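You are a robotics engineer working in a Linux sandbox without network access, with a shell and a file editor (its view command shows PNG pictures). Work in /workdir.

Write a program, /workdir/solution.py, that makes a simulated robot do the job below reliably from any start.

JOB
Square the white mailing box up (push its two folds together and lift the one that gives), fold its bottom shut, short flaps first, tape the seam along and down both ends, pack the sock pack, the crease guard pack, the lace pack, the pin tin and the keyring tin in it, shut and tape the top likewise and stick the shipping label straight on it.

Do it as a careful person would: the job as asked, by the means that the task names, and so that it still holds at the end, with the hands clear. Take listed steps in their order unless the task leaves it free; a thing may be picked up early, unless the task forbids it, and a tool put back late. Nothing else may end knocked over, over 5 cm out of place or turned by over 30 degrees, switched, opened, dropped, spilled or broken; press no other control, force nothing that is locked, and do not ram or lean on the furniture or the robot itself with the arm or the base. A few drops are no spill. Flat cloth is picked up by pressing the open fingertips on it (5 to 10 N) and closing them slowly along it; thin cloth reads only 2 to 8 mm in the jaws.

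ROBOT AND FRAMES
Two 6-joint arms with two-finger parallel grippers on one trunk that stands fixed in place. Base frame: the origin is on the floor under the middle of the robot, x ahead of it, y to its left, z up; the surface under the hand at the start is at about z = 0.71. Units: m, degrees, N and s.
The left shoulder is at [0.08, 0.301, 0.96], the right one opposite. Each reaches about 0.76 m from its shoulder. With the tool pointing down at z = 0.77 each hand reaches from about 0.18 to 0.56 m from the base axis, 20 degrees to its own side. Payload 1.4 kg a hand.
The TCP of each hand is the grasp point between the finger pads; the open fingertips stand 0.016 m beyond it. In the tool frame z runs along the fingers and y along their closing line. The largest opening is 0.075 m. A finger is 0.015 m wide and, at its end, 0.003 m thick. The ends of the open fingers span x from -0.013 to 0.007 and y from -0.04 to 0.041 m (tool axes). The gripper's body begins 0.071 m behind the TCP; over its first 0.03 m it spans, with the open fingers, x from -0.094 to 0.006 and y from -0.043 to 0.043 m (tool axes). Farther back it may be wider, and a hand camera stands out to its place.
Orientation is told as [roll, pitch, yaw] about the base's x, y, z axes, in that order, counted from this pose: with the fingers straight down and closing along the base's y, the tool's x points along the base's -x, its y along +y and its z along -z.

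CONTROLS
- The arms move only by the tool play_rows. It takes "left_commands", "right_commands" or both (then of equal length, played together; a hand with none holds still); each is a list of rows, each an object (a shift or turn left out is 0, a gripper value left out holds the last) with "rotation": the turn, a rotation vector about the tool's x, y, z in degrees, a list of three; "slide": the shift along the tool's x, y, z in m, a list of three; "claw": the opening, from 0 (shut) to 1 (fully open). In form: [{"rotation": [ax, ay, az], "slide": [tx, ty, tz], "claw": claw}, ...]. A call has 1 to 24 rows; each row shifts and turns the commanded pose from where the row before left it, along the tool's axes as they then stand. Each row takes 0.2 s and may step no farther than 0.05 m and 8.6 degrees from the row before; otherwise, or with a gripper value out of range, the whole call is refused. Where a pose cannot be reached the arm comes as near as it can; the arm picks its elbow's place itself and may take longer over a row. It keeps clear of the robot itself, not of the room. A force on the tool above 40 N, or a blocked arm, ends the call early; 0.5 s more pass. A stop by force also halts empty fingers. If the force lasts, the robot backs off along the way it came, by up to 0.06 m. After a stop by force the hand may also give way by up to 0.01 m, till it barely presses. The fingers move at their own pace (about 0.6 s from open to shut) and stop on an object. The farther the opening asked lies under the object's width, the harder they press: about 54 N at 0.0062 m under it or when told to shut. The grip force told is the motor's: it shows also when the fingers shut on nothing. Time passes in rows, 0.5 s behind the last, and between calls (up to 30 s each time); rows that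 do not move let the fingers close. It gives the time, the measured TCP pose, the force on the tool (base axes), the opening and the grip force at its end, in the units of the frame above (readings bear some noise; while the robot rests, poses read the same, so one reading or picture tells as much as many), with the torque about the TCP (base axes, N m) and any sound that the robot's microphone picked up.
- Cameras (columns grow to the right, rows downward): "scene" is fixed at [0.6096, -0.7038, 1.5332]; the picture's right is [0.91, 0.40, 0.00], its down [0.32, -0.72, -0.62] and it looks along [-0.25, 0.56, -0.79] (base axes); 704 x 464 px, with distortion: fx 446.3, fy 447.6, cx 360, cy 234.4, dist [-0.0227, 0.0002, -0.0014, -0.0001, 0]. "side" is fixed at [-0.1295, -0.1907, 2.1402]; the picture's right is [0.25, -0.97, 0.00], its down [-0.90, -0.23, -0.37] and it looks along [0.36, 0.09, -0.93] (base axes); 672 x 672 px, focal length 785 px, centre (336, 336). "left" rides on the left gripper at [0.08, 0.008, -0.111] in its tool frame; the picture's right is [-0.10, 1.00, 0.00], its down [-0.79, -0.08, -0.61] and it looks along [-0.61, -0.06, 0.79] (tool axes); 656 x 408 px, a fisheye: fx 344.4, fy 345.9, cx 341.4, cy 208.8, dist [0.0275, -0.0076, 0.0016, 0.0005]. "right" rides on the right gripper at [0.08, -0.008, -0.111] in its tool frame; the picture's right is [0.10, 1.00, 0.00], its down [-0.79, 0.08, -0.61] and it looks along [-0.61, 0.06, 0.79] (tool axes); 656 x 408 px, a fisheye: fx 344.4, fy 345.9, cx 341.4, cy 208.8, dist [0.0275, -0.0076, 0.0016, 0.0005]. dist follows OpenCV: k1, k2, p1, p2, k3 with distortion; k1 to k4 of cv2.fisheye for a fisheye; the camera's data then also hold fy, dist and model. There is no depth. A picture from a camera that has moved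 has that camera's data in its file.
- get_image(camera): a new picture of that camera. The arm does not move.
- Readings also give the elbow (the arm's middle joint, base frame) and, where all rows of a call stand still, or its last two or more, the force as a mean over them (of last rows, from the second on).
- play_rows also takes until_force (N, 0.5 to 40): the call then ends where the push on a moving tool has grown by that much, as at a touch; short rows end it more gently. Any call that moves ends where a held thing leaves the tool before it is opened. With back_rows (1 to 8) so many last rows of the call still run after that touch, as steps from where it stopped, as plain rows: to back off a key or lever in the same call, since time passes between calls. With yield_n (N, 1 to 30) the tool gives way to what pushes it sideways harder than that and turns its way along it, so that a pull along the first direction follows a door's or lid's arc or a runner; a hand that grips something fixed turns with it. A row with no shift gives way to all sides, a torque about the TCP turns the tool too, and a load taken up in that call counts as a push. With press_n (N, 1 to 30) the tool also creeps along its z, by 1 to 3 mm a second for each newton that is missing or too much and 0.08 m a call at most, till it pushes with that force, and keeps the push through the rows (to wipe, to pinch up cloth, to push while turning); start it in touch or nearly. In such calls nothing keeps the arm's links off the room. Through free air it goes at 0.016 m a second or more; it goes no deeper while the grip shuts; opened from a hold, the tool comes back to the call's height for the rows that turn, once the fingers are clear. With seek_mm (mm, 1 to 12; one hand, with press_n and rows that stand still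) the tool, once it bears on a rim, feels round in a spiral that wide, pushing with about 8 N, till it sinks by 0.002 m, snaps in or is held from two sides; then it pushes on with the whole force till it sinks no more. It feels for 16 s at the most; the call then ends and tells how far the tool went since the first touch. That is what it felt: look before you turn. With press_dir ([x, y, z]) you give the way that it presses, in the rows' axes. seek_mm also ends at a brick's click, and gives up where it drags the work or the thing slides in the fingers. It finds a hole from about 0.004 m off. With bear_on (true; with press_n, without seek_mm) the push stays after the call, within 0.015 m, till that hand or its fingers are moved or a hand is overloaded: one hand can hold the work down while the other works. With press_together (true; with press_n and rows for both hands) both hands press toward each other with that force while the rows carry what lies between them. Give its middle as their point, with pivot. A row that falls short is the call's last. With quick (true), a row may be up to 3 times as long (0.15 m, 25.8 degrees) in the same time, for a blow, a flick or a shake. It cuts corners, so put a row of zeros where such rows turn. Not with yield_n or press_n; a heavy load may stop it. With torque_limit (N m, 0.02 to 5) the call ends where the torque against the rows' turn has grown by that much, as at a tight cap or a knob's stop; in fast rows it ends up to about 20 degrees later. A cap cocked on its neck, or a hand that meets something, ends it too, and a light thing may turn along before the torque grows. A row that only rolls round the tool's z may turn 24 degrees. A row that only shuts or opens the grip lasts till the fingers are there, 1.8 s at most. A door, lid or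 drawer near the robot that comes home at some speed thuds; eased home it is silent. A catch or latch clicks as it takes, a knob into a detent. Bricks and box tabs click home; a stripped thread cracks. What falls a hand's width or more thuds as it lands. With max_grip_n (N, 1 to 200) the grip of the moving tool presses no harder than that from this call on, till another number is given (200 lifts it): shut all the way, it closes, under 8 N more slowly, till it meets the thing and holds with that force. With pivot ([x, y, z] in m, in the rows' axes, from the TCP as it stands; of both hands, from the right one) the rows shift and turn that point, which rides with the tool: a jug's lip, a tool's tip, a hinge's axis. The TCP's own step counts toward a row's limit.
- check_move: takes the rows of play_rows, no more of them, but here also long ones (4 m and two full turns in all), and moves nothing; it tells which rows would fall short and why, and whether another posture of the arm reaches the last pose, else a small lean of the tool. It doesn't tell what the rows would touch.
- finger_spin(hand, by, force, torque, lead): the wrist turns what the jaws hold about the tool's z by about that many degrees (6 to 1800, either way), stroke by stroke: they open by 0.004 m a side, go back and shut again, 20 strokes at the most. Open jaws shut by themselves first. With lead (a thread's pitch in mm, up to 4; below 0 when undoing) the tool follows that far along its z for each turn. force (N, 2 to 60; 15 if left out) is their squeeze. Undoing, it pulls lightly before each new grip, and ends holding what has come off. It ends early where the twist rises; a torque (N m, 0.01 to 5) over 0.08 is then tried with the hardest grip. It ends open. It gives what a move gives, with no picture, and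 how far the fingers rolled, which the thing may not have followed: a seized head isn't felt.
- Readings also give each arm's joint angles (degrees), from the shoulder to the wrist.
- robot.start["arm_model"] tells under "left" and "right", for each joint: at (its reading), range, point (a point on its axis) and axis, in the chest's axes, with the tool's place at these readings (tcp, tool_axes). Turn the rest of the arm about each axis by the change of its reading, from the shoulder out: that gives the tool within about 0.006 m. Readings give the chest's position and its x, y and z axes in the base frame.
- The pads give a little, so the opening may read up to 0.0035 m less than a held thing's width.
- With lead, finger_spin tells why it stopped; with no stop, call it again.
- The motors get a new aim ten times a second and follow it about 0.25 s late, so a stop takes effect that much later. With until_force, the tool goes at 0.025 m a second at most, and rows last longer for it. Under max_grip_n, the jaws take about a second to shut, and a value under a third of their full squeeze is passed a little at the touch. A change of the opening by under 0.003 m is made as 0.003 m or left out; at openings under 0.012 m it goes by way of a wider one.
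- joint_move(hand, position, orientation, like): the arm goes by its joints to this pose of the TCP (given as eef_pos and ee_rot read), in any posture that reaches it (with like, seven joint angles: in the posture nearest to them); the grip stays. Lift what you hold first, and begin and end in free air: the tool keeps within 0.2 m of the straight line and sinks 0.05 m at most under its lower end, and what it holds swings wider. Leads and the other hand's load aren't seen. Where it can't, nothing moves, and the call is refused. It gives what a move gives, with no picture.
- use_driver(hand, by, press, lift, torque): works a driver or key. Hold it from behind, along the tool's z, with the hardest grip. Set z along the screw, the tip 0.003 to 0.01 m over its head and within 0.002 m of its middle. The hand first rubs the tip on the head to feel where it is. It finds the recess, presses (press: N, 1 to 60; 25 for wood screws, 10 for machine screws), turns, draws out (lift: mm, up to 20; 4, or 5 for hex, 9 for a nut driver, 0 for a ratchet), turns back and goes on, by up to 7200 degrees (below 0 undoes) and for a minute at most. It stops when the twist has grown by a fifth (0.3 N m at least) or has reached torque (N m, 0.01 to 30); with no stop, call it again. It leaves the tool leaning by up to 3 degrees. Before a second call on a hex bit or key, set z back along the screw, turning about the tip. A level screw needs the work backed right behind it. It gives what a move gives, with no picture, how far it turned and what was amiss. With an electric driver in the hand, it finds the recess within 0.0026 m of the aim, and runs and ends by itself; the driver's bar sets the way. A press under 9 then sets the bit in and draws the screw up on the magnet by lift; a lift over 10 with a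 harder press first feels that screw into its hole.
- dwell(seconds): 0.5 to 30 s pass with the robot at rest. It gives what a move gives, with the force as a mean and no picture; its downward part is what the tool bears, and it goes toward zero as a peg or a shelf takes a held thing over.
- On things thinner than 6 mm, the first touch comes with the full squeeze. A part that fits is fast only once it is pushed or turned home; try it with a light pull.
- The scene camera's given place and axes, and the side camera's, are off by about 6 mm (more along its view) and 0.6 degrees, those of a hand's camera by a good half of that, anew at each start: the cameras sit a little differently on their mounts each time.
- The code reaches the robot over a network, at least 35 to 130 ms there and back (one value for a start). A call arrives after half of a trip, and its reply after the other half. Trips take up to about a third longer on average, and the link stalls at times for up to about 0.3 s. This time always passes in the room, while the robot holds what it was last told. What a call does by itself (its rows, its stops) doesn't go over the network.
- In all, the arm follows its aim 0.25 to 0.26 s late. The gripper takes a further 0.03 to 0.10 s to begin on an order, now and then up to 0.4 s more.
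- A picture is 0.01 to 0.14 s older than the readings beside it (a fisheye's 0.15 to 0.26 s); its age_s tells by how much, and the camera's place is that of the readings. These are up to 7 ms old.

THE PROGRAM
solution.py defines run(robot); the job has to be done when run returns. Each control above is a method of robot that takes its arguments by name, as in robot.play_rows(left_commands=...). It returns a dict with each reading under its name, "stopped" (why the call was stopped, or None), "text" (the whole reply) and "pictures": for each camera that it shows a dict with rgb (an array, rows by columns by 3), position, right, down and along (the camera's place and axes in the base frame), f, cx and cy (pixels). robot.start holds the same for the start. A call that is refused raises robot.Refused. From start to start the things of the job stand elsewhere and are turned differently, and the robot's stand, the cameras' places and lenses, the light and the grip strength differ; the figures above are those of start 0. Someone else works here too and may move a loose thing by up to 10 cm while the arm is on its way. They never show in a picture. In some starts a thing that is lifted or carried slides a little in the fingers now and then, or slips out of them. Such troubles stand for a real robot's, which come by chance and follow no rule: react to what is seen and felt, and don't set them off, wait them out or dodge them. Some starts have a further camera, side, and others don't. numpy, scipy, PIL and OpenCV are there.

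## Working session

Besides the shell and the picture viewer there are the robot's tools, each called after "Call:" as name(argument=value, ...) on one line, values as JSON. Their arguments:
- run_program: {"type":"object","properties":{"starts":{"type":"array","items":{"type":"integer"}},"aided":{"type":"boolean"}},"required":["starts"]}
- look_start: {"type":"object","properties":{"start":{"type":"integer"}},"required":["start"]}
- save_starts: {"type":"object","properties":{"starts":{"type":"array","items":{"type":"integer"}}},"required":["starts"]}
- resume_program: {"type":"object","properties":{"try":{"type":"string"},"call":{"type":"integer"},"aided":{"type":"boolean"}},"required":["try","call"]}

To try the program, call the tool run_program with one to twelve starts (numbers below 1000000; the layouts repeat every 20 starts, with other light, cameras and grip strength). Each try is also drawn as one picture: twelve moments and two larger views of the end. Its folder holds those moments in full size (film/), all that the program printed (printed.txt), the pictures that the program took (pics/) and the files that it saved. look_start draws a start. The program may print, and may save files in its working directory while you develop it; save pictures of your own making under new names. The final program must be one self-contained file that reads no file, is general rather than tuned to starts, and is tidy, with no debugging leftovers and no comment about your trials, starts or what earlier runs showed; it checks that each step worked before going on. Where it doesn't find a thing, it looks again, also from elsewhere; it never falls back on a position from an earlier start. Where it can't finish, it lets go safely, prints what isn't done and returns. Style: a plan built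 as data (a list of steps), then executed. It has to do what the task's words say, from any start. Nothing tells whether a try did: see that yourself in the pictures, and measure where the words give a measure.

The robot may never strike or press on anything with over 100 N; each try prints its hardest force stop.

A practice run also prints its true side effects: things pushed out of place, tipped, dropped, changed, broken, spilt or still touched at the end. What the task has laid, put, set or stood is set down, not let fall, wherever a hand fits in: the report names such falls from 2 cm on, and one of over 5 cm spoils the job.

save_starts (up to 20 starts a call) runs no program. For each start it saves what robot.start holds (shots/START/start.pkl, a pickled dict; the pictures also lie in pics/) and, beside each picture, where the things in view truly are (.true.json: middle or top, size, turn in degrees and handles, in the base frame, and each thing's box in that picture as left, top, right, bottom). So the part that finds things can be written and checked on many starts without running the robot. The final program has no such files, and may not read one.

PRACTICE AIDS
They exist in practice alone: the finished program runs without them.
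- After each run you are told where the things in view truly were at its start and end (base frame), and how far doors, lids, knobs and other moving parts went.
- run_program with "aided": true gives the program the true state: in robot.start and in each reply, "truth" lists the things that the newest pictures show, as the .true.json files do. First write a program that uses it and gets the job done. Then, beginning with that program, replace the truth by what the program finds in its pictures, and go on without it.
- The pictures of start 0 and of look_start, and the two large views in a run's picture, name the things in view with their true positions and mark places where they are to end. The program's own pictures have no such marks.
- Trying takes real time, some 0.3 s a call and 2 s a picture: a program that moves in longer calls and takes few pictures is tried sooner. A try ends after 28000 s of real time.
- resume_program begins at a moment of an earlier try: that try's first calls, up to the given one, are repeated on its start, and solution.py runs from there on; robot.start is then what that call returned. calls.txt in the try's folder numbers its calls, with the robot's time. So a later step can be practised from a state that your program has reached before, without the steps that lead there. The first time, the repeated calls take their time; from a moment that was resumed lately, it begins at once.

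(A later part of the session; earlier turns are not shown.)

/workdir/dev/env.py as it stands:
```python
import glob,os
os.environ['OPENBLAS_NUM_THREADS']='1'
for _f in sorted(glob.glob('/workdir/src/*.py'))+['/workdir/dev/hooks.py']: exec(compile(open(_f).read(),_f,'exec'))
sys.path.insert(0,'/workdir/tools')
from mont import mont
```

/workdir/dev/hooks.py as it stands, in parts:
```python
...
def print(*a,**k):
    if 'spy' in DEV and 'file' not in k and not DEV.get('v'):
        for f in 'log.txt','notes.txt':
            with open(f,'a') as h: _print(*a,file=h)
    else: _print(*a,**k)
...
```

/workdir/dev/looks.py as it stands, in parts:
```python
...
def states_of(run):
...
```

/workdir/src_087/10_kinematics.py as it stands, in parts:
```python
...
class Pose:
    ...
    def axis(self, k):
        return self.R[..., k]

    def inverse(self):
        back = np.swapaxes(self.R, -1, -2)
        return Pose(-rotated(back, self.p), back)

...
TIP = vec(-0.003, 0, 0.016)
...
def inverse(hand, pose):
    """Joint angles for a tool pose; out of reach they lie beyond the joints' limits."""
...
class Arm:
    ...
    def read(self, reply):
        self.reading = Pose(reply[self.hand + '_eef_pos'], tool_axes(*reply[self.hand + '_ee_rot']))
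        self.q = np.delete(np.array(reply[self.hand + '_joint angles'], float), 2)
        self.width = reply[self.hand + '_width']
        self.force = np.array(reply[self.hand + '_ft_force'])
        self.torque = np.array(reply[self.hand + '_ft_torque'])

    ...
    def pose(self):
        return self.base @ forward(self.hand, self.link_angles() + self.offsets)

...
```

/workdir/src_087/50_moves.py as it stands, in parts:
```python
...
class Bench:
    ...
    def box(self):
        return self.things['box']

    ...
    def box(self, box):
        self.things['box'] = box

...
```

```bash
cd /workdir; cat dev/sim.py dev/t26.py dev/t28.py dev/looks.py dev/t2.py; cat tools/lg.sh tools/build.py
```

```text
# offline perfect robot on any layout
exec(open('/workdir/dev/env.py').read()); exec(open('/workdir/dev/layouts.py').read())
class Nominal:
    offsets=np.zeros(6); base=Pose()
    def __init__(s,h): s.hand=h
W={}; CUR={}
def low(k,v): W[k]=min(W.get(k,999),float(np.min(v)))
LIM={'j':4,'k':9,'r':5,'a':5}
def report():
    s=' '.join('%s %.0f'%kv for kv in sorted(W.items()) if kv[1]<LIM[kv[0][0]]); W.clear(); return s
_play=Body.play; _commands=Body.commands
def play(s,goals,claw=None,**kw):
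    b=CUR['b']; count=max(len(x) for x in goals.values()); B={}; aim=DEV.get('aim','')
    if claw is not None:
        for h in goals: s.arms[h].width=s.robot.w[h]=s.robot.stop(h,claw[h] if isinstance(claw,dict) else claw)
    for h,a in s.arms.items():
        q=stretched([a.state,*goals.get(h,[a.state])],count)[:,:6]; B[h]=b.balls(h,q)
        if h in goals:
            skip=['box','table']+[n for n in b.things if n in aim or (n==FEEDER and 'label' in aim)]
            own=arm_balls(a,q,a.width); low('j'+h[0],joint_margin(q))
            for n,t in b.things.items():
                if n not in skip and not b.holder(n) and not (n in GOODS and 'stick' in aim): low('r'+h[0]+':'+n.split()[0],1000*(B[h] if 'pack' not in aim and 'gun' not in aim else own).without_tips().clear_of(t.blocks()))
    if 1:
        ap=1000*B['left'].apart_from(B['right']); low('apart',ap)
        if ap.min()<-5 and 'gun' not in aim: OUT.append('   apart %.0f in '%ap.min()+'>'.join(f.name for f in traceback.extract_stack()[-6:-1]))
    return _play(s,goals,claw,**kw)
def commands(s,h,st):
    out=_commands(s,h,st); P=Pose([p.p for p in out],np.array([p.R for p in out]))
    B=arm_balls(Nominal(h),inverse(h,P),s.arms[h].width); d=distances(ROBOT_BLOCKS,B.centres)-B.radii; i=np.unravel_index(d.argmin(),d.shape); low('k%s%d@%.2f'%(h[0],i[1],round(B.centres[i][2]*20)/20),1000*d.min()); return out
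Body.play=play; Body.commands=commands
class Dry:
    Refused=KeyError
    def __init__(s,bench): s.b=bench; s.t=0; s.w={h:0.075 for h in HANDS}; s.n=0; bench.body.robot=s
    def stop(s,h,w):
        aim=DEV.get('aim',''); l=s.b.loads[h]
        if l: return max(w,l.width-.001)
        if 'gun' in aim: return max(w,.05 if h=='left' and CUR.get('hold')==BY_THE_ROLL else .022)
        for n,g in GOODS.items():
            if n in aim: return max(w,g.size[1]-.001)
        return w
    def reply(s):
        r={'stopped':None,'heard':'rip snap'}; s.n+=1
        for h,a in s.b.body.arms.items():
            P=forward(h,a.goal); e=Rotation.from_matrix(P.R@np.diag([-1.,1,-1])).as_euler('xyz',degrees=True)
            r.update({h+'_eef_pos':P.p,h+'_ee_rot':e,h+'_joint angles':np.insert(a.goal,2,0),h+'_width':s.w[h],h+'_ft_force':-a.push,h+'_ft_torque':0*Z})
        return r
    def play_rows(s,**kw): s.t+=0.6+0.2*max(len(kw.get(h+'_commands',[])) for h in HANDS); return s.reply()
    def dwell(s,seconds): s.t+=seconds; return s.reply()
_gg=grip_gun
def grip_gun(b,gun,hold): CUR['hold']=hold; _gg(b,gun,hold)
_tg=[0]
def tip_gap(body): _tg[0]-=0.003; return _tg[0]
def glance(*a): return []
def layout(k,raw=False):
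    T=layout_truth(k); L=T['shipping label']; lab=Pose(L['centre'],rz(L['yaw']+90))
    a=np.array([(.445,.37,0),(.35,.375,0),(.26,.38,0),(.405,.25,0),(.29,.255,0)])-(.35,.325,0); have=[i for i,n in enumerate(ITEMS) if n in T]
    bb=np.array([T[ITEMS[i]]['centre'] for i in have])*(1,1,0); a=a[have]; a0,b0=a-a.mean(0),bb-bb.mean(0)
    yaw=angle_of((a0*b0).sum(),cross(a0,b0)[:,2].sum()); board=Pose(bb.mean(0)-rz(yaw)@a.mean(0)+.713*Z,rz(yaw))
    sh=np.round(((lab.p[:2]-(.37,-.512))+(board.p[:2]-(.35,.325)))/2/.05)*.05
    mk=lambda P,yaw,size=None:dict(centre=P,yaw=yaw,size=size); y=L['yaw']
    T.update({'prize board':mk(board.p,yaw-90,(.25,.3,.006)),'tan work board':mk(lab((-.005,.072,-.078)),y,(.29,.35,.006)),'red tape gun':mk(lab((-.007,.147,-.046)),y+90),
              'mailing box leaflet':mk(vec(.603+sh[0],.03+sh[1],.843),-90)})
    T.update(EXTRA.get(k,{}))
    return T if raw else {n:true_thing(n,T) for n in ALL()}
EXTRA=pload('/workdir/dev/extra.pkl') if os.path.exists('/workdir/dev/extra.pkl') else {}
class DryEyes:
    def __init__(s,things): s.things=things
    def survey_table(s,b): b.things.update(s.things); b.homes={n:t.pose for n,t in s.things.items()}
    def find(s,b,name):
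        d=directions_for(b,name)
        if name=='box' and 'seam' in DEV['aim']: d={h:(112*SIDE[h],35) for h in HANDS}
        look_over(b,b.things[name].points(),d)
        if name=='box':
            b.taped={h for h in HANDS if h+' half' in DEV['aim']}
            if 'seam' in DEV['aim']: b.box=b.box.folded(SHORT_SIDES,90.)
    def confirm(s,b,name): pass
    def look_at_grip(s,b,h): pass
    def look_at_label(s,b): b.labelled='stick' in DEV['aim']
def new_bench(things):
    start=pickle.load(open('/workdir/shots/0/start.pkl','rb'))
    class R: pass
    r=R(); r.start=start; body=Body(r)
    for h,a in body.arms.items():
        a.mount=a.reading.inverse()@View(h,start['pictures'][h]).pose; a.goal=a.solve(placed(h,*REST))[:6]; a.q=a.goal; a.aim=forward(h,a.goal)
    b=CUR['b']=Bench(body); Dry(b); DEV.update(eyes=DryEyes(things),aim=''); W.clear(); return b
OUT=[]
def begin(b,aim):
    r=report()
    if r: OUT.append('%s: %s'%(DEV['aim'],r))
    DEV['aim']=aim; CUR['acts']=CUR.get('acts',[])+[aim]
def note(*a,look=0,cams=0,verbose=0):
    if a[0] in('clamp','posture','packing','meet') and a[-1]<CUR.get('lim',0.1) or CUR.get('talk'): OUT.append('   %s| '%DEV['aim']+' '.join(map(fmt,a)))
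def dry_job(things,first=None,last=None,b=None):
    b=b or new_bench(things); OUT.clear(); CUR['acts']=[]; aims=[st.aim for st in PLAN]; index=lambda t:next(i for i,a in enumerate(aims) if t in a)
    for st in PLAN[index(first) if first else 0:index(last)+1 if last else None]:
        try: achieve(b,st._replace(tries=2 if st.act is roll_box else 1))
        except Failed as e: OUT.append('STOPPED %s'%e); break
    begin(b,'end'); return b
exec(open('/workdir/dev/sim.py').read())
# flap steps on the work spot of each layout
def setup(k,top,dx=0,dy=0,da=0):
    th=layout(k); b=new_bench(th); DryEyes(th).survey_table(b); box=Box(Pose())
    if top: box=box.folded(SHORT_SIDES+LONG_SIDES,90.,-1)
    box.top_end=1 if top else -1
    s=work_spot(b,box); b.box=box.at(resting(box,s.p+(dx,dy,0),s.R@rz(da))); OUT.clear(); return b,s
def attempt(b,act,tag):
    DEV['aim']=tag
    try: act(b); return ' | %s %s'%(tag,report())
    except Failed as e:
        W.clear(); return ' | %s FAILED '%tag+'>'.join('%s:%d'%(f.name,f.lineno) for f in traceback.extract_tb(e.__traceback__)[1:4])
if __name__=='__main__':
  for k in map(int,sys.argv[1:]):
    for top in (0,1):
        b,s=setup(k,top); o='%d top %d %.3f %.3f %.0f'%(k,top,*s.p[:2],heading(s.axis(0))-90)
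        o+=attempt(b,partial(fold_short_flaps,105. if top else OVER_BEND),'short')
        if top: o+=attempt(b,tuck_far_flap,'tuck')
        o+=attempt(b,fold_long_flaps,'long'); b.retire(); W.clear()
        for h in HANDS:
            b.load(OTHER[h],None); b.retire(); b.load(*gun_hold(b,TAPING[h])); b.body.arms[h].width=.022; W.clear(); o+=attempt(b,partial(tape_half,h),'tape '+h)
        print(o,*[x.strip() for x in OUT],flush=True)
exec(open('/workdir/dev/t14.py').read().replace("if __name__","if 0 and __name__"))
th=layout(0); b=new_bench(th); DryEyes(th).survey_table(b)
def tgrip(hand,gx,lean,flip):
    R=ry(lean)@rz(180*flip)
    if hand=='left': R=np.diag([1,1,-1.])@R@np.diag([1,-1.,1])
    return Pose((gx,-.028,0),R)
def tap(hand,grip,along,up,lead):
    s=SIDE[hand]; axes=np.column_stack([-Z,-s*X,s*Y])@rz(lead)
    return b.box.pose@Pose(triple(s*along,0,DECK+up),axes)@Pose(-ROLLER)@grip
legs=np.array(along_the_top(-0.02)+DOWN_THE_RIGHT_END+CUTTING+[(ON_END+.03,-.04,40,0,0)])
if __name__=='__main__':
  print(tgrip('left',-.17,60,0).R.round(2),(tool_axes(0,-60,0)@rz(180)).round(2))
  for hand in HANDS:
    for flip in (0,1):
        for gx in (-.11,-.17):
            o='%s flip %d gx %.2f:'%(hand,flip,gx)
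            for lean in (15,30,45,60):
                J=[];K=[];g=tgrip(hand,gx,lean,flip)
                for x in (.34,.415):
                    for y in (-.06,0):
                        for top in (0,1):
                            taping_box(b,x,y,top); q=b.body.arms[hand].roughly(tap(hand,g,*legs.T[:3])); m=np.minimum(q-JOINT_LOW,JOINT_HIGH-q)
                            J.append(m.min(0)); K.append(arm_balls(b.body.arms[hand],q,.022).clear_of(ROBOT_BLOCKS).min())
                J=np.min(J,0); o+='  [%d] j%d %.0f k %.0f'%(lean,J.argmin()+1,J.min(),1000*min(K))
            print(o)
exec(open('/workdir/dev/env.py').read())
def read_looks(run):
    d=glob.glob('/workdir/runs/%s*'%run)[0]; files=[f for f in sorted(glob.glob(d+'/pics/*.png'),key=lambda f:int(os.path.basename(f).split('_')[0])) if not os.path.basename(f).startswith('000_')]; out=[]
    with open(d+'/looks.log','rb') as h:
        while True:
            try: L=_U(h).load()
            except EOFError: break
            vs=[]
            for m in L['views']:
                v=View.__new__(View); v.__dict__.update(m); v.file=files[v.index]; assert v.name in v.file,(v.name,v.file); vs.append(v)
            L['views']=vs; out.append(L)
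    return out
def pics(L):
    for v in L['views']: v.rgb=cv2.cvtColor(cv2.imread(v.file),cv2.COLOR_BGR2RGB)
    return L['views']
def states_of(run):
    import io
    d=glob.glob('/workdir/runs/%s*'%run)[0]; times={round(float(l.split()[1]),1) for l in open(d+'/calls.txt') if l.split()[0].isdigit()}; best=None
    for f in sorted(glob.glob('/workdir/state/*.log'))[::-1][:int(os.environ.get("LOGS",14))]:
        rec=[]
        with open(f,'rb') as h:
            while True:
                try: rec.append(pickle.load(h))
                except Exception: break
        sc=sum(round(r[1],1) in times for r in rec)-3*sum(round(r[1],1) not in times for r in rec)
        if best is None or sc>best[0]: best=(sc,rec)
    return {r[2]:(r[1],(lambda b:lambda:_U(io.BytesIO(b)).load()[1]['bench'])(r[3])) for r in best[1]}
def tape_trace(S,a,z):
    for n in range(a,z+1):
        if n in S:
            b=S[n][1](); arm=b.body.arms['left']; r=b.body.arms['right']; ins=b.box.pose.inverse(); f=lambda p:((ins(p)-DECK*Z)*1000).round().astype(int)
            g=(ins@arm.pose@TAPING_GRIP.inverse()); lead=angle_of(-g.R[2,0],-g.R[0,0])
            print(n,'aim',f(arm.target(arm.contact)),'at',f(arm.pose(arm.contact)),'lead %.0f'%lead,'push',(ins.R@arm.push).round(1),'F',(ins.R@arm.force).round(),'w%.1f'%(arm.width*1000),'R',(ins.R@r.miss*1000).round().astype(int),b.body.heard[:22] if b.body.heard!='None' else '')
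exec(open('/workdir/dev/sim.py').read())
for k in map(int,sys.argv[1:]):
    t=time.process_time(); th=layout(k); b=dry_job(th); s=work_spot(b,b.box); f=lying(*flat_spots(b)[1][0])
    print('== %d'%k,'flat %.3f %.3f %.0f'%(*f.p[:2],heading(f.axis(0))),'spot %.3f %.3f %.0f'%(*s.p[:2],heading(s.axis(0))),'robot %.0f s, %d calls, cpu %.0f'%(b.body.robot.t,b.body.robot.n,time.process_time()-t),[a.split()[0] for a in CUR['acts'] if a.split()[0] in('draw','push','set')]); print('\n'.join(OUT),flush=True)
#!/bin/bash
# compact log: lg.sh run [from-pattern]
sed -e 's/== MARK //; s/ cpu [0-9]*//; s/_the_/_/g; s/^ *//' runs/$1/log.txt | grep -v '^touch\|^bent\|^laid\|^press' | awk -v p="${2:-.}" '$0~p{f=1} f' | cut -c1-${3:-150}
import sys,glob
parts=[open(f).read() for f in sorted(glob.glob('/workdir/src/*.py'))]
for f in sys.argv[1:]: parts.append(open('/workdir/dev/'+f).read())
open('/workdir/solution.py','w').write(''.join(parts)); compile(''.join(parts),'s','exec')
```

```bash
cd /workdir; tools/lg.sh 087_start145 'short_top' | cut -c1-170 | head -120
```

```text
fold_short_top_flaps#0 call 663 time 1205.2
found box 0.346 -0.028 0.762 yaw 86.2 cor 92 top [0. 0. 1.] 91,64,1,-0 91,91,90,90 off 4 mm 0.7 deg
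tuck_far_flap_over_short_ones#0 call 709 time 1274.2
found box 0.343 -0.028 0.762 yaw 87.9 cor 92 top [-0. -0.  1.] 91,82,1,27 90,91,90,90 off 3 mm 1.7 deg
set_box_on_work_spot#0 call 733 time 1321.8
found box 0.341 -0.031 0.762 yaw 86.0 cor 92 top [-0.  0.  1.] 91,81,1,27 90,91,90,90 off 24 mm 1.9 deg
set_box_on_work_spot#1 call 755 time 1360.5
found box 0.349 -0.032 0.762 yaw 85.3 cor 92 top [-0.  0.  1.] 91,81,1,26 90,91,90,90 off 17 mm 2.5 deg
fold_long_top_flaps#0 call 775 time 1395.6
found box 0.407 -0.045 0.762 yaw 80.1 cor 91 top [0. 0. 1.] 91,83,7,31 90,91,90,90 off 60 mm 5.3 deg
set_box_on_work_spot#0 call 805 time 1451.6
found box 0.394 -0.034 0.762 yaw 85.9 cor 91 top [ 0. -0.  1.] 91,83,7,31 90,91,90,90 off 29 mm 1.9 deg
set_box_on_work_spot#1 call 827 time 1491.3
found box 0.391 -0.032 0.762 yaw 86.3 cor 91 top [ 0. -0.  1.] 91,83,7,30 90,91,90,90 off 26 mm 1.5 deg
set_box_on_work_spot#2 call 849 time 1530.5
found box 0.389 -0.033 0.762 yaw 86.0 cor 92 top [0. 0. 1.] 91,83,7,30 90,91,90,90 off 24 mm 1.8 deg
set_box_on_work_spot#3 call 871 time 1568.8
found box 0.385 -0.032 0.762 yaw 85.8 cor 92 top [ 0. -0.  1.] 91,83,7,30 90,91,90,90 off 20 mm 2.0 deg
fold_long_top_flaps#1 call 891 time 1604.4
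found box 0.428 -0.041 0.762 yaw 89.2 cor 91 top [ 0. -0.  1.] 91,84,12,37 90,91,90,90 off 44 mm 3.4 deg
set_box_on_work_spot#0 call 918 time 1654.1
found box 0.421 -0.035 0.762 yaw 85.7 cor 91 top [ 0. -0.  1.] 91,84,12,37 90,91,90,90 off 56 mm 2.1 deg
set_box_on_work_spot#1 call 940 time 1694.5
found box 0.417 -0.034 0.762 yaw 86.2 cor 91 top [-0. -0.  1.] 91,84,12,37 90,90,90,90 off 52 mm 1.6 deg
set_box_on_work_spot#2 call 962 time 1734.0
found box 0.415 -0.033 0.762 yaw 86.2 cor 91 top [-0. -0.  1.] 91,84,12,37 90,90,90,90 off 50 mm 1.6 deg
set_box_on_work_spot#3 call 983 time 1770.5
found box 0.413 -0.032 0.762 yaw 86.5 cor 91 top [-0. -0.  1.] 91,84,12,37 90,90,90,90 off 48 mm 1.3 deg
stopped call 1006 time 1811.0
```

```bash
cd /workdir; grep -n "^9[2-3][0-9] \|^9[01][0-9] " runs/087_start145/notes.txt | cut -c1-150 | head -30; cat > /tmp/c.py <<'E'
exec(open('/workdir/dev/looks.py').read())
S=states_of('087_start145')
for n in range(918,941):
    if n in S:
        b=S[n][1](); ins=b.box.pose.inverse()
        print(n,S[n][0],*['%s tip %s miss %s push %s z %s'%(h[0],(ins(a.pose(TIP))*1000).round().astype(int),(a.miss*1000).round().astype(int),a.push.round(1),a.pose.axis(2).round(2)) for h,a in b.body.arms.items()])
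E
LOGS=10 python3 /tmp/c.py | cut -c1-220
```

```text
352:901 sweep 7.4 30.4 | 3 29 | 6 6
353:902 sweep 13 36 | 10 31 | 6.48 5.88
354:903 sweep 18 41 | 11 33 | 6.68 6.48
355:904 sweep 20 43 | 12 36 | 7.68 7.48
356:905 sweep 22 45 | 14 40 | 8.68 8.48
357:906 sweep 24 47 | 30 63 | 9.68 9.08
358:907 sweep 40 63 | 48 87 | 8.68 8.08
359:908 sweep 58 81 | 59 87 | 7.68 7.08
360:909 sweep 69 88 | 74 103 | 7.08 6.08
361:910 sweep 88 88 | 88 103 | 6.08 5.08
362:913 viewpoint left [   0.06   -0.2    -0.   -142.16   17.61  -17.05] 2.927
363:913 viewpoint right [  0.43  -0.78   0.02 -38.96  32.64 -16.82] 2.937
364:918 found box 0.428 -0.041 0.762 yaw 89.2 cor 91 top [ 0. -0.  1.] 91,84,12,37 90,91,90,90 off 44 mm 3.4 deg
367:918 clamp left [-180.   23.    3.   24.] 0.8307
368:918 clamp right [ 1. 22. -3. 22.] 0.8493
369:934 viewpoint left [   1.11   -0.83   -0.   -142.63   18.12  -17.12] 2.883
370:934 viewpoint right [  0.44   0.09  -0.   -27.3   28.3  -16.6 ] 2.888
918 1654.1 l tip [155  83 161] miss [-1  0 -1] push [0. 0. 0.] z [ 0.06 -0.29 -0.95] r tip [-59 122 249] miss [-4  2 -4] push [0. 0. 0.] z [-0.12  0.87 -0.48]
919 1664.8 l tip [154  84 161] miss [-83   9 144] push [0. 0. 0.] z [ 0.05 -0.29 -0.95] r tip [-60 121 250] miss [-120   86  233] push [0. 0. 0.] z [-0.11  0.87 -0.48]
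920 1666.6 l tip [176 -30  72] miss [30 30 54] push [0. 0. 0.] z [ 0.17 -0.74 -0.65] r tip [-162    0   70] miss [  0 -17  53] push [0. 0. 0.] z [ 0.1   0.91 -0.39]
921 1667.6 l tip [146  -1  13] miss [ 1  0 -4] push [0. 0. 0.] z [-0.02 -0.91 -0.41] r tip [-147    5   13] miss [-5 -2 -3] push [0. 0. 0.] z [ 0.01  0.92 -0.38]
925 1669.1 l tip [145   0  14] miss [ 0  0 -4] push [0. 0. 0.] z [-0.02 -0.91 -0.41] r tip [-147    4   13] miss [-4 -2 -3] push [0. 0. 0.] z [ 0.01  0.92 -0.38]
926 1670.3 l tip [146   1  13] miss [-1  0 -5] push [0. 0. 0.] z [-0.02 -0.91 -0.41] r tip [-147    4   13] miss [-4 -2 -4] push [0. 0. 0.] z [ 0.01  0.92 -0.38]
927 1671.7 l tip [146   4  11] miss [-4  0 -6] push [0. 0. 0.] z [-0.02 -0.91 -0.4 ] r tip [-147   -1   16] miss [ 1 -2 -1] push [0. 0. 0.] z [ 0.01  0.93 -0.38]
928 1673.0 l tip [145   2  15] miss [-2  0 -3] push [0. 0. 0.] z [-0.02 -0.92 -0.4 ] r tip [-147   -1   17] miss [ 1 -2  0] push [0. 0. 0.] z [ 0.01  0.93 -0.37]
929 1674.2 l tip [147   0  17] miss [ 1 19  0] push [0. 0. 0.] z [-0.01 -0.92 -0.4 ] r tip [-146    0   16] miss [  0 -19  -1] push [0. 0. 0.] z [ 0.01  0.93 -0.37]
930 1675.9 l tip [132   1  16] miss [ 0  5 -2] push [-0.1 -8.   0.5] z [-0.01 -0.92 -0.4 ] r tip [-130    5   10] miss [-5 -3 -7] push [0.1 8.  0.6] z [ 0.    0.92 -0.38]
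931 1678.7 l tip [123   3  19] miss [ 57 -11   2] push [-0.3 -8.   0.5] z [-0.02 -0.92 -0.39] r tip [-125    6   15] miss [60 -4 -2] push [0.3 8.  0.6] z [-0.    0.93 -0.37]
932 1679.8 l tip [128  62  25] miss [-2 -5  8] push [-0.2 -4.  -1. ] z [-0.05 -0.93 -0.37] r tip [-119   69   22] miss [-3  3  5] push [ 0.2  4.  -1. ] z [ 0.03  0.94 -0.34]
933 1680.9 l tip [128  64  23] miss [-4 -4  6] push [0. 0. 0.] z [-0.05 -0.93 -0.37] r tip [-119   72   17] miss [-6  3  0] push [0. 0. 0.] z [ 0.02  0.93 -0.35]
934 1681.9 l tip [132  62  19] miss [ -3 -19   2] push [0. 0. 0.] z [-0.04 -0.92 -0.39] r tip [-119   73   16] miss [-6 21 -1] push [0. 0. 0.] z [ 0.02  0.93 -0.36]
935 1691.6 l tip [147  -4  21] miss [  53   -8 -160] push [0. 0. 0.] z [-0.03 -0.92 -0.4 ] r tip [-145   -2   18] miss [  50  -72 -239] push [0. 0. 0.] z [ 0.04  0.93 -0.36]
936 1692.9 l tip [177  51 155] miss [  0  24 -26] push [0. 0. 0.] z [ 0.04 -0.31 -0.95] r tip [-117    5  252] miss [ 44 -44  -5] push [0. 0. 0.] z [ 0.15  0.88 -0.46]
937 1694.5 l tip [156  50 176] miss [ 0  3 -5] push [0. 0. 0.] z [ 0.07 -0.28 -0.96] r tip [-73  53 255] miss [-2  2 -1] push [0. 0. 0.] z [-0.02  0.89 -0.46]
940 1694.5 l tip [150 111 176] miss [ 0  3 -5] push [0. 0. 0.] z [ 0.07 -0.28 -0.96] r tip [-78 108 256] miss [-4  2 -2] push [0. 0. 0.] z [-0.02  0.89 -0.46]
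```

```bash
cd /workdir; cat src/55_square.py | head -110; cat src/70_pack.py
```

```text
# ---------------------------------------------------------------- squaring the flat box up

SQUARED = 102.0


def tip_at(point, R):
    return Pose(point - rotated(R, TIP), R)


def lying(x, y, angle):
    """The pose of the flat box whose length has this heading."""
    return Pose(triple(x, y, TABLE + 0.0065), rz(angle) @ rx(90))


def flat_spots(bench):
    """A score for places (x, y, heading) of the flat box: it wants room between the boards, for the hands, and to rise."""
    boards = [Block(block.pose, 2 * block.half + Z) for name in BOARDS for block in bench.things[name].blocks()]
    leaflet, edge, things = bench.things['leaflet'].blocks(), bench.things['table'].pose.p[0], bench.obstacles('box', 'table', *BOARDS)
    flat = Box(lying(0, 0, 90), 178)
    folds, inside = Folds(flat), flat.pose.inverse()
    outline = inside(np.vstack([flat.points(), folds.frame(times(vec(0.015, -LENGTH - WIDTH - 0.015), Y))]) * (1, 1, 0) + TABLE * Z)
    risen = inside(folds.box(90).points())
    tools = {'left': inside @ folds.stop(SQUARED), 'right': inside @ folds.tool(-LENGTH - WIDTH - 0.014, 0, 0)}

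    def score(rows):
        poses = lying(*rows.T[..., None])
        rooms = [distances(boards + leaflet, poses(outline)), distances(ROBOT_BLOCKS + leaflet, poses(risen)) + 0.006]
        rooms += [bench.balls(hand, bench.body.arms[hand].roughly(poses @ tool), 0).clear_of(things) + 0.004 for hand, tool in tools.items()]
        x, y, angle = rows.T
        facing = 90 + angle_of(x - 0.06, y + WIDTH / 2) / 2
        room = sum(np.minimum(part.min(axis=1) / 0.018, 1) for part in rooms)
        return room - 10 * np.abs(x - max(0.35, edge + 0.1)) - 5 * np.abs(y + 0.1) - np.abs(angle - facing) / 30

    return score, search(score, (0.27, -0.22, 82), (0.47, 0.1, 100), count=80)


def is_near(pose, goal, distance, angle):
    return np.linalg.norm((pose.p - goal.p)[:2]) < distance and abs(wrap(heading(pose.axis(0)) - heading(goal.axis(0)))) < angle


def flat_box_is_placed(bench):
    pose = bench.box.pose
    if bench.box.corner < 170:
        return True
    score, (place, best) = flat_spots(bench)
    return is_near(pose, lying(*place), 0.008, 2.5) or score(vec(*pose.p[:2], heading(pose.axis(0)))[None])[0] > best - 0.45


def drag_box(bench):
    """Slide the flat box over the table under the fingertips of both hands."""
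    body, start, goal = bench.body, bench.box.pose, lying(*flat_spots(bench)[1][0])
    ahead = np.clip(0.37 - (start.p[0] + goal.p[0]) / 2, -0.1, 0.1)
    tips = {hand: tip_at(start((0.11 * SIDE[hand], 0.002, ahead)), rz(heading(start.axis(0)) - 90) @ tool_axes(-8 * SIDE[hand])) for hand in HANDS}
    bench.travel({hand: tip.shifted(0.04 * Z) for hand, tip in tips.items()}, claw=0)
    confirm(bench, 'box')
    body.move(tips, step=0.012)
    body.move(tips, dict.fromkeys(HANDS, -5 * Z), rest=1)
    shifts = [lying(*step.p[:2], heading(step.axis(0))) @ lying(*start.p[:2], heading(start.axis(0))).inverse() for step in straight(start, goal, 0.008, 2, least=4)]
    paths = {hand: [shift @ tip.shifted(body.arms[hand].miss * (1, 1, 0)) for shift in shifts] for hand, tip in tips.items()}
    body.must(body.follow(paths, {hand: 1.6 * unit(path[-1].p - path[0].p + 1e-6) - 5 * Z for hand, path in paths.items()}, rest=2))
    body.insist({hand: path[-1] for hand, path in paths.items()})
    body.move({hand: path[-1] for hand, path in paths.items()}, dict.fromkeys(HANDS, -5 * Z))
    body.withdraw(dict.fromkeys(HANDS, 0.04 * Z))
    bench.box = bench.box.at(goal)


class Folds:
    """The ground plan of the lying box: the origin is under the fold that stays down, y points away from the other."""

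    def __init__(self, box):
        along = unit(box.pose.axis(0) * (1, 1, 0))
        corner = box.wall(FAR)[0].p + LENGTH / 2 * along
        self.frame = Pose((*corner[:2], TABLE), rz(heading(along) - 90))

    def slide(self, by):
        self.frame = self.frame @ Pose(by * Y)

    def box(self, angle):
        """The box whose walls have come up by this angle."""
        centre = (self.rising(angle) + (0, CARD)) / 2
        return Box(self.frame @ Pose((0, *centre), rz(90) @ rx(90)), 180 - angle)

    def tool(self, y, z, tilt):
        """Shut fingers whose inner edge is at this place, the hand leaning to the left by `tilt`."""
        R = tool_axes(-tilt)
        edge = -0.003 * R[:, 1] * (1 if y > -0.05 else -1)
        return self.frame @ tip_at(vec(0, y, z) - edge, R)

    def stop(self, angle):
        """The left fingertips against the fold that stays down. The hand leans away from the wall as that comes up."""
        return self.tool(0, np.interp(angle, (65, 95), (0.003, 0.012)), np.interp(angle, (45, SQUARED), (30, 46)))

    def lifter(self, angle, by=(0, 0)):
        """The right fingertips on the fold that gives."""
        return self.tool(*self.rising(angle) + by, np.interp(angle, (20, 90), (-35, -22)))

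    def presser(self, angle):
        """The left fingertips on the upper wall."""
        return self.frame @ tip_at(vec(0, *self.rising(angle) + (0.15, CARD)), tool_axes(-10))

    def force(self, y, z):
        return self.frame.R @ vec(0, y, z)

    @staticmethod
    def rising(angle):
        """Where the fold that gives is, when its wall has come up by this angle."""
        return vec(-LENGTH - WIDTH * cos(angle), CARD + WIDTH * sin(angle))



# ---------------------------------------------------------------- packing

class Goods(NamedTuple):
    """A thing to pack: its size, and its place on the floor of the box or on the thing under it."""
    size: tuple
    round: bool
    place: tuple
    under: str = None


# Two rows, as long as the hand fits in only lengthwise, and far enough right for the left flap to bend into the box.
GOODS = {'sock pack': Goods((0.115, 0.052, 0.038), False, (-0.012, -0.04)),
         'crease guard pack': Goods((0.1, 0.05, 0.034), False, (-0.016, 0.022)),
         'lace pack': Goods((0.085, 0.042, 0.026), False, (-0.002, 0.006), 'sock pack'),
         'pin tin': Goods((0.05, 0.05, 0.026), True, (0.026, 0.002), 'crease guard pack'),
         'keyring tin': Goods((0.054, 0.054, 0.022), True, (-0.03, 0.002), 'crease guard pack')}
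FLOOR = CARD - HEIGHT / 2
PACK_FORCE = 14


class Item(Thing):
    """One of the goods as it lies: z is up and x along its longer side."""

    def __init__(self, pose, size, round):
        self.size, self.round = np.array(size), round
        super().__init__(pose, [Block(Pose(R=rz(angle)), self.size * (0.95, 0.52, 1)) for angle in (0, 60, 120)] if round else [Block(Pose(), size)])

    def balls(self):
        radius = self.size[1:].max() / 2
        return np.column_stack([times(np.linspace(-1, 1, 3) * (self.size[0] / 2 - radius), X), np.full(3, radius)])


def plan_packing(bench, name, spot):
    """The left hand's grasp in a thing's axes, the thing's pose once it is grasped, and the hand's poses down to a spot in the box.

    The hand reaches a far thing only at a slant; the shutting fingers then tip that thing on its edge."""
    item, box, arm = bench.things[name], bench.box, bench.body.arms['left']
    length, width, height = item.size
    blocks, walls = bench.obstacles(name), box.blocks(0.08)
    goods = [block for other in GOODS if other != name for block in bench.things[other].blocks()]
    beside = [block for block in goods if box.pose.inverse()(block.pose.p)[2] > spot[2]]
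    rises = vec(0.215 - spot[2] + FLOOR, 0.12, 0.05, 0)

    def on_edge(angle):
        return height / 2 * cos(angle) + width / 2 * np.abs(sin(angle))

    def plan(rows):
        spin, pitch, slant, along, flip, skew, lean, shift, aside, reach = rows.T[..., None]
        spin = spin if item.round else 180 * (np.abs(spin) > 90)
        slant = np.sign(slant) * np.maximum(np.abs(slant) - 10, 0) * (not item.round)
        depth = np.minimum(0.022 + 0.02 * np.abs(sin(slant)), height - 0.003 - 0.01 * np.abs(sin(pitch)) - 0.012 * np.abs(sin(slant)))
        grasp = Pose(R=rz(spin)) @ tip_at(triple(along * (length - width), 0, height / 2 - depth), tool_axes(0, pitch))
        held = item.pose @ Pose(triple(0, 0, on_edge(slant) - height / 2), rx(slant))
        laid = box.pose @ Pose(spot + triple(shift, aside, on_edge(lean) + rises), rx(-lean) @ rz(skew + 180 * (flip > 0) - spin)) @ grasp
        outward = cross(unit((box.pose.p - shoulder('left')) * (1, 1, 0)), Z)
        tilts = turn(times(reach * vec(1, 0.3, 0, 0), outward).reshape(-1, 3)).reshape(laid.R.shape[:1] + (4, 3, 3))
        return grasp, held, Pose(laid.p, tilts @ laid.R)

    def score(rows):
        grasp, held, laid = plan(rows)
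        taking, laying = arm.roughly((held @ grasp).shifted(times(vec(0.07, 0), Z))), arm.roughly(laid)
        hand, inside = bench.balls('left', taking, opening(item)), bench.balls('left', laying, width + 0.004)
        thing = Balls((laid[:, 3:] @ grasp.inverse())(item.balls()[:, :3])[:, None], np.full(3, width / 2))
        margins = [joint_margin(taking) / 10, hand.without_tips().clear_of(blocks) / 0.012, hand.clear_of(goods) / 0.008,
                   hand.clear_of(ROBOT_BLOCKS) / 0.012 - 0.9,
                   joint_margin(laying) / 10, inside.without_tips().clear_of(walls) / 0.009, inside.clear_of(ROBOT_BLOCKS) / 0.012 - 0.9,
                   inside.clear_of(goods) / 0.006 + 0.5, thing.clear_of(beside) / 0.006]
        cost = np.abs(rows) @ vec(0, 0.008, 0.015, 0.3, 0, 0.02, 0.008 if spot[2] == FLOOR else 0.02, 25, 25, 0.003)
        return np.minimum(np.concatenate(margins, axis=1).min(axis=1), 1.2) - cost

    high = vec(180, 25, 38, 0.3, 1, 5, 22, 0.008, 0.01, 35)
    best, margin = search(score, np.r_[-high[:-1], 0], high, count=400, rounds=9)
    note('packing', name, (best * (1, 1, 1, 1, 1, 1, 1, 1000, 1000, 1)).round(1), margin) #DEV
    if margin < -1.5:
        raise Failed(f'no way to take the {name} and lay it in the box')
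    grasp, held, laid = plan(best[None])
    return grasp[0, 0], held[0, 0], laid[0]


def opening(item):
    return min(item.size[1] + 0.025, 0.075)


def spot_for(bench, name):
    """Where the middle of a thing's underside is to be, in the axes of the box."""
    goods = GOODS[name]
    if goods.under is None:
        return vec(*goods.place, FLOOR)
    under = bench.things[goods.under]
    return bench.box.pose.inverse()(under.pose.p) + (*goods.place, under.size[2] / 2)


def take_item(bench, name, grasp, held):
    body, item, taken = bench.body, bench.things[name], held @ grasp
    bench.travel({'left': taken.shifted(0.06 * Z)}, claw=opening(item))
    confirm(bench, name)
    body.move({'left': taken.shifted(0.03 * Z)})
    body.settle(['left'])
    body.move({'left': taken}, step=0.01)
    body.grip(['left'], 0, PACK_FORCE)
    bench.things[name] = item.at(held)
    bench.load('left', Load(name, grasp, item.size[1], item.balls(), contact=grasp(TIP)))
    bench.keep_hold('left')
    body.must(body.move({'left': taken.shifted(0.07 * Z)}, step=0.015))
    bench.keep_hold('left')


def set_item_down(bench, path, lying):
    """Lower the thing in the left hand along poses, let go of it, and rise the same way."""
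    body, load = bench.body, bench.loads['left']
    for pose in path[1:-1]:
        body.must(body.move({'left': pose}, step=0.018))
    body.settle(['left'])
    body.move({'left': path[-1]}, step=0.008, rest=1)
    note('laid', body.arms['left'].width, body.arms['left'].miss * 1000) #DEV
    body.grip(['left'], load.width + 0.01)
    bench.load('left', None)
    bench.things[load.name] = bench.things[load.name].at(lying)
    for pose in path[-2::-1]:
        body.move({'left': pose}, step=0.02)


def put_item_back(bench):
    load = bench.loads['left']
    lying = bench.things[load.name].pose
    path = [(lying @ load.grip).shifted(rise * Z) for rise in (0.07, 0.02, 0)]
    bench.travel({'left': path[0]})
    set_item_down(bench, path, lying)


def pack(name, bench):
    spot, box = spot_for(bench, name), bench.box
    grasp, held, laid = plan_packing(bench, name, spot)
    bench.retire(['right'])
    take_item(bench, name, grasp, held)
    bench.travel({'left': laid[0]})
    bench.body.settle(['left'], 0.003)
    confirm(bench, 'box')
    bench.keep_hold('left')
    lying, height = laid[3] @ grasp.inverse(), bench.things[name].size[2]
    set_item_down(bench, list(laid), Pose((*lying((0, 0, -height / 2))[:2], box.pose(spot)[2] + height / 2), rz(heading(lying.axis(0)))))


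def is_packed(name, bench):
    return not bench.holder(name) and np.all(np.abs(bench.box.pose.inverse()(bench.things[name].pose.p)) < vec(LENGTH, WIDTH, HEIGHT) / 2)
```

```bash
cd /workdir; grep -h "set_box_on_work_spot\|^clamp" -A1 <(for r in runs/08[4-7]*; do tools/lg.sh $(basename $r) 2>/dev/null; done) | grep "found" | awk '{print $3,$4,$7,$9,$10,$11,$12,$13,$14,$15,$16,$17,$18,$19,$20}' | head -30
```

```text
0.333 0.018 90.7 88 top [ 0. 0. -1.] 90,90,53,51 0,0,0,0 off 87 mm 8.7
0.417 0.003 89.0 92 top [ 0. 0. -1.] 90,90,53,51 0,1,0,0 off 5 mm 2.2
0.369 -0.033 90.1 88 top [ 0. -0. -1.] 91,95,-1,-1 0,-0,0,0 off 4 mm 2.3
0.341 -0.031 86.0 92 top [-0. 0. 1.] 91,81,1,27 90,91,90,90 off 24 mm 1.9 deg
0.349 -0.032 85.3 92 top [-0. 0. 1.] 91,81,1,26 90,91,90,90 off 17 mm 2.5 deg
0.394 -0.034 85.9 91 top [ 0. -0. 1.] 91,83,7,31 90,91,90,90 off 29 mm 1.9
0.391 -0.032 86.3 91 top [ 0. -0. 1.] 91,83,7,30 90,91,90,90 off 26 mm 1.5
0.389 -0.033 86.0 92 top [0. 0. 1.] 91,83,7,30 90,91,90,90 off 24 mm 1.8 deg
0.385 -0.032 85.8 92 top [ 0. -0. 1.] 91,83,7,30 90,91,90,90 off 20 mm 2.0
0.421 -0.035 85.7 91 top [ 0. -0. 1.] 91,84,12,37 90,91,90,90 off 56 mm 2.1
0.417 -0.034 86.2 91 top [-0. -0. 1.] 91,84,12,37 90,90,90,90 off 52 mm 1.6 deg
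0.415 -0.033 86.2 91 top [-0. -0. 1.] 91,84,12,37 90,90,90,90 off 50 mm 1.6 deg
0.413 -0.032 86.5 91 top [-0. -0. 1.] 91,84,12,37 90,90,90,90 off 48 mm 1.3 deg
0.417 -0.002 90.1 90 top [ 0. -0. -1.] 91,90,53,53 0,0,0,0 off 3 mm 0.1
0.361 0.000 87.4 92 top [-0. -0. 1.] 0,0,1,1 90,90,90,90 off 4 mm 2.7 deg
0.399 -0.004 88.1 91 top [-0. 0. 1.] 90,83,8,32 90,90,90,90 off 35 mm 1.9 deg
0.376 -0.001 88.6 91 top [ 0. -0. 1.] 90,83,8,32 90,90,90,90 off 11 mm 1.4
0.379 -0.001 88.4 91 top [ 0. -0. 1.] 90,88,52,53 90,90,90,90 off 14 mm 1.6
```

```bash
cd /workdir; grep -h "!!" runs/0[6-8]*/printed.txt runs/0[6-8]*/log.txt 2>/dev/null | sed 's/.*} //' | sort | uniq -c | sort -rn | head; grep -l "slip\|left the" runs/*/printed.txt runs/*/log.txt 2>/dev/null | tr '\n' ' '; ls runs | awk -F_ '{print $1}' | uniq -c | tail -12 | tr '\n' ' '
```

```text
    247 None
      4 stopped in row 5 (left hand): the arm was blocked; the commanded pose is now the measured one
      2 stopped in row 3 (right hand): the arm was blocked; the commanded pose is now the measured one
      2 stopped in row 3 (left hand): the arm was blocked; the commanded pose is now the measured one
      2 stopped in row 24 (right hand): the arm was blocked; the commanded pose is now the measured one
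      2 stopped in row 1 (right hand): the force on the tool passed its limit at 40 N (the readings are from after the stop); the commanded pose is now the measured one
      1 stopped in row 9 (left hand): the held thing left the tool; the commanded pose is now the measured one
      1 stopped in row 8 (left hand): the arm was blocked (hand on something outside); the commanded pose is now the measured one
      1 stopped in row 7 (left hand): the arm was blocked; the commanded pose is now the measured one
      1 stopped in row 6 (left hand): the arm was blocked; the commanded pose is now the measured one
```

```bash
cd /workdir; tools/lg.sh 087_start152 'take_tape' | cut -c1-200 | tail -22; grep -n "!!" runs/087_start152/log.txt | cut -c1-250; ls runs/087_start152
```

```text
take_tape_gun_in_right_hand#0 call 259 time 466.8
grip left [  3.   0. -11.] pivot 4.1 spin -1.0
grip right [ 6. -3. -8.] pivot -1.5 spin -0.9
!! 292 543.8 play_rows {'heard': 'thud', 'stopped in row 3 (left hand)': 'the held thing left the tool; the commanded pose is now the measured one'} s
take the tape gun in the right hand: a move was cut short (stopped in row 3 (left hand): the held thing left the tool; the commanded pose is now the m
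no truth for tape gun KeyError('red tape gun')
take_tape_gun_in_right_hand#1 call 300 time 553.0
no truth for tape gun KeyError('red tape gun')
no truth for tape gun KeyError('red tape gun')
take the tape gun in the right hand: the right hand has missed the tape gun
no truth for tape gun KeyError('red tape gun')
take_tape_gun_in_right_hand#2 call 324 time 580.5
no truth for tape gun KeyError('red tape gun')
no truth for tape gun KeyError('red tape gun')
take the tape gun in the right hand: the right hand has missed the tape gun
no truth for tape gun KeyError('red tape gun')
take_tape_gun_in_right_hand#3 call 348 time 607.9
no truth for tape gun KeyError('red tape gun')
no truth for tape gun KeyError('red tape gun')
take the tape gun in the right hand: the right hand has missed the tape gun
no truth for tape gun KeyError('red tape gun')
stopped call 374 time 637.9
21:  !! 250 448.2 play_rows {'heard': 'snap'} None
26:  !! 292 543.8 play_rows {'heard': 'thud', 'stopped in row 3 (left hand)': 'the held thing left the tool; the commanded pose is now the measured one'} stopped in row 3 (left hand): the held thing left the tool; the commanded pose is now the measur
calls.txt
film
film.png
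log.txt
looks.log
notes.txt
pics
printed.txt
solution.py
```

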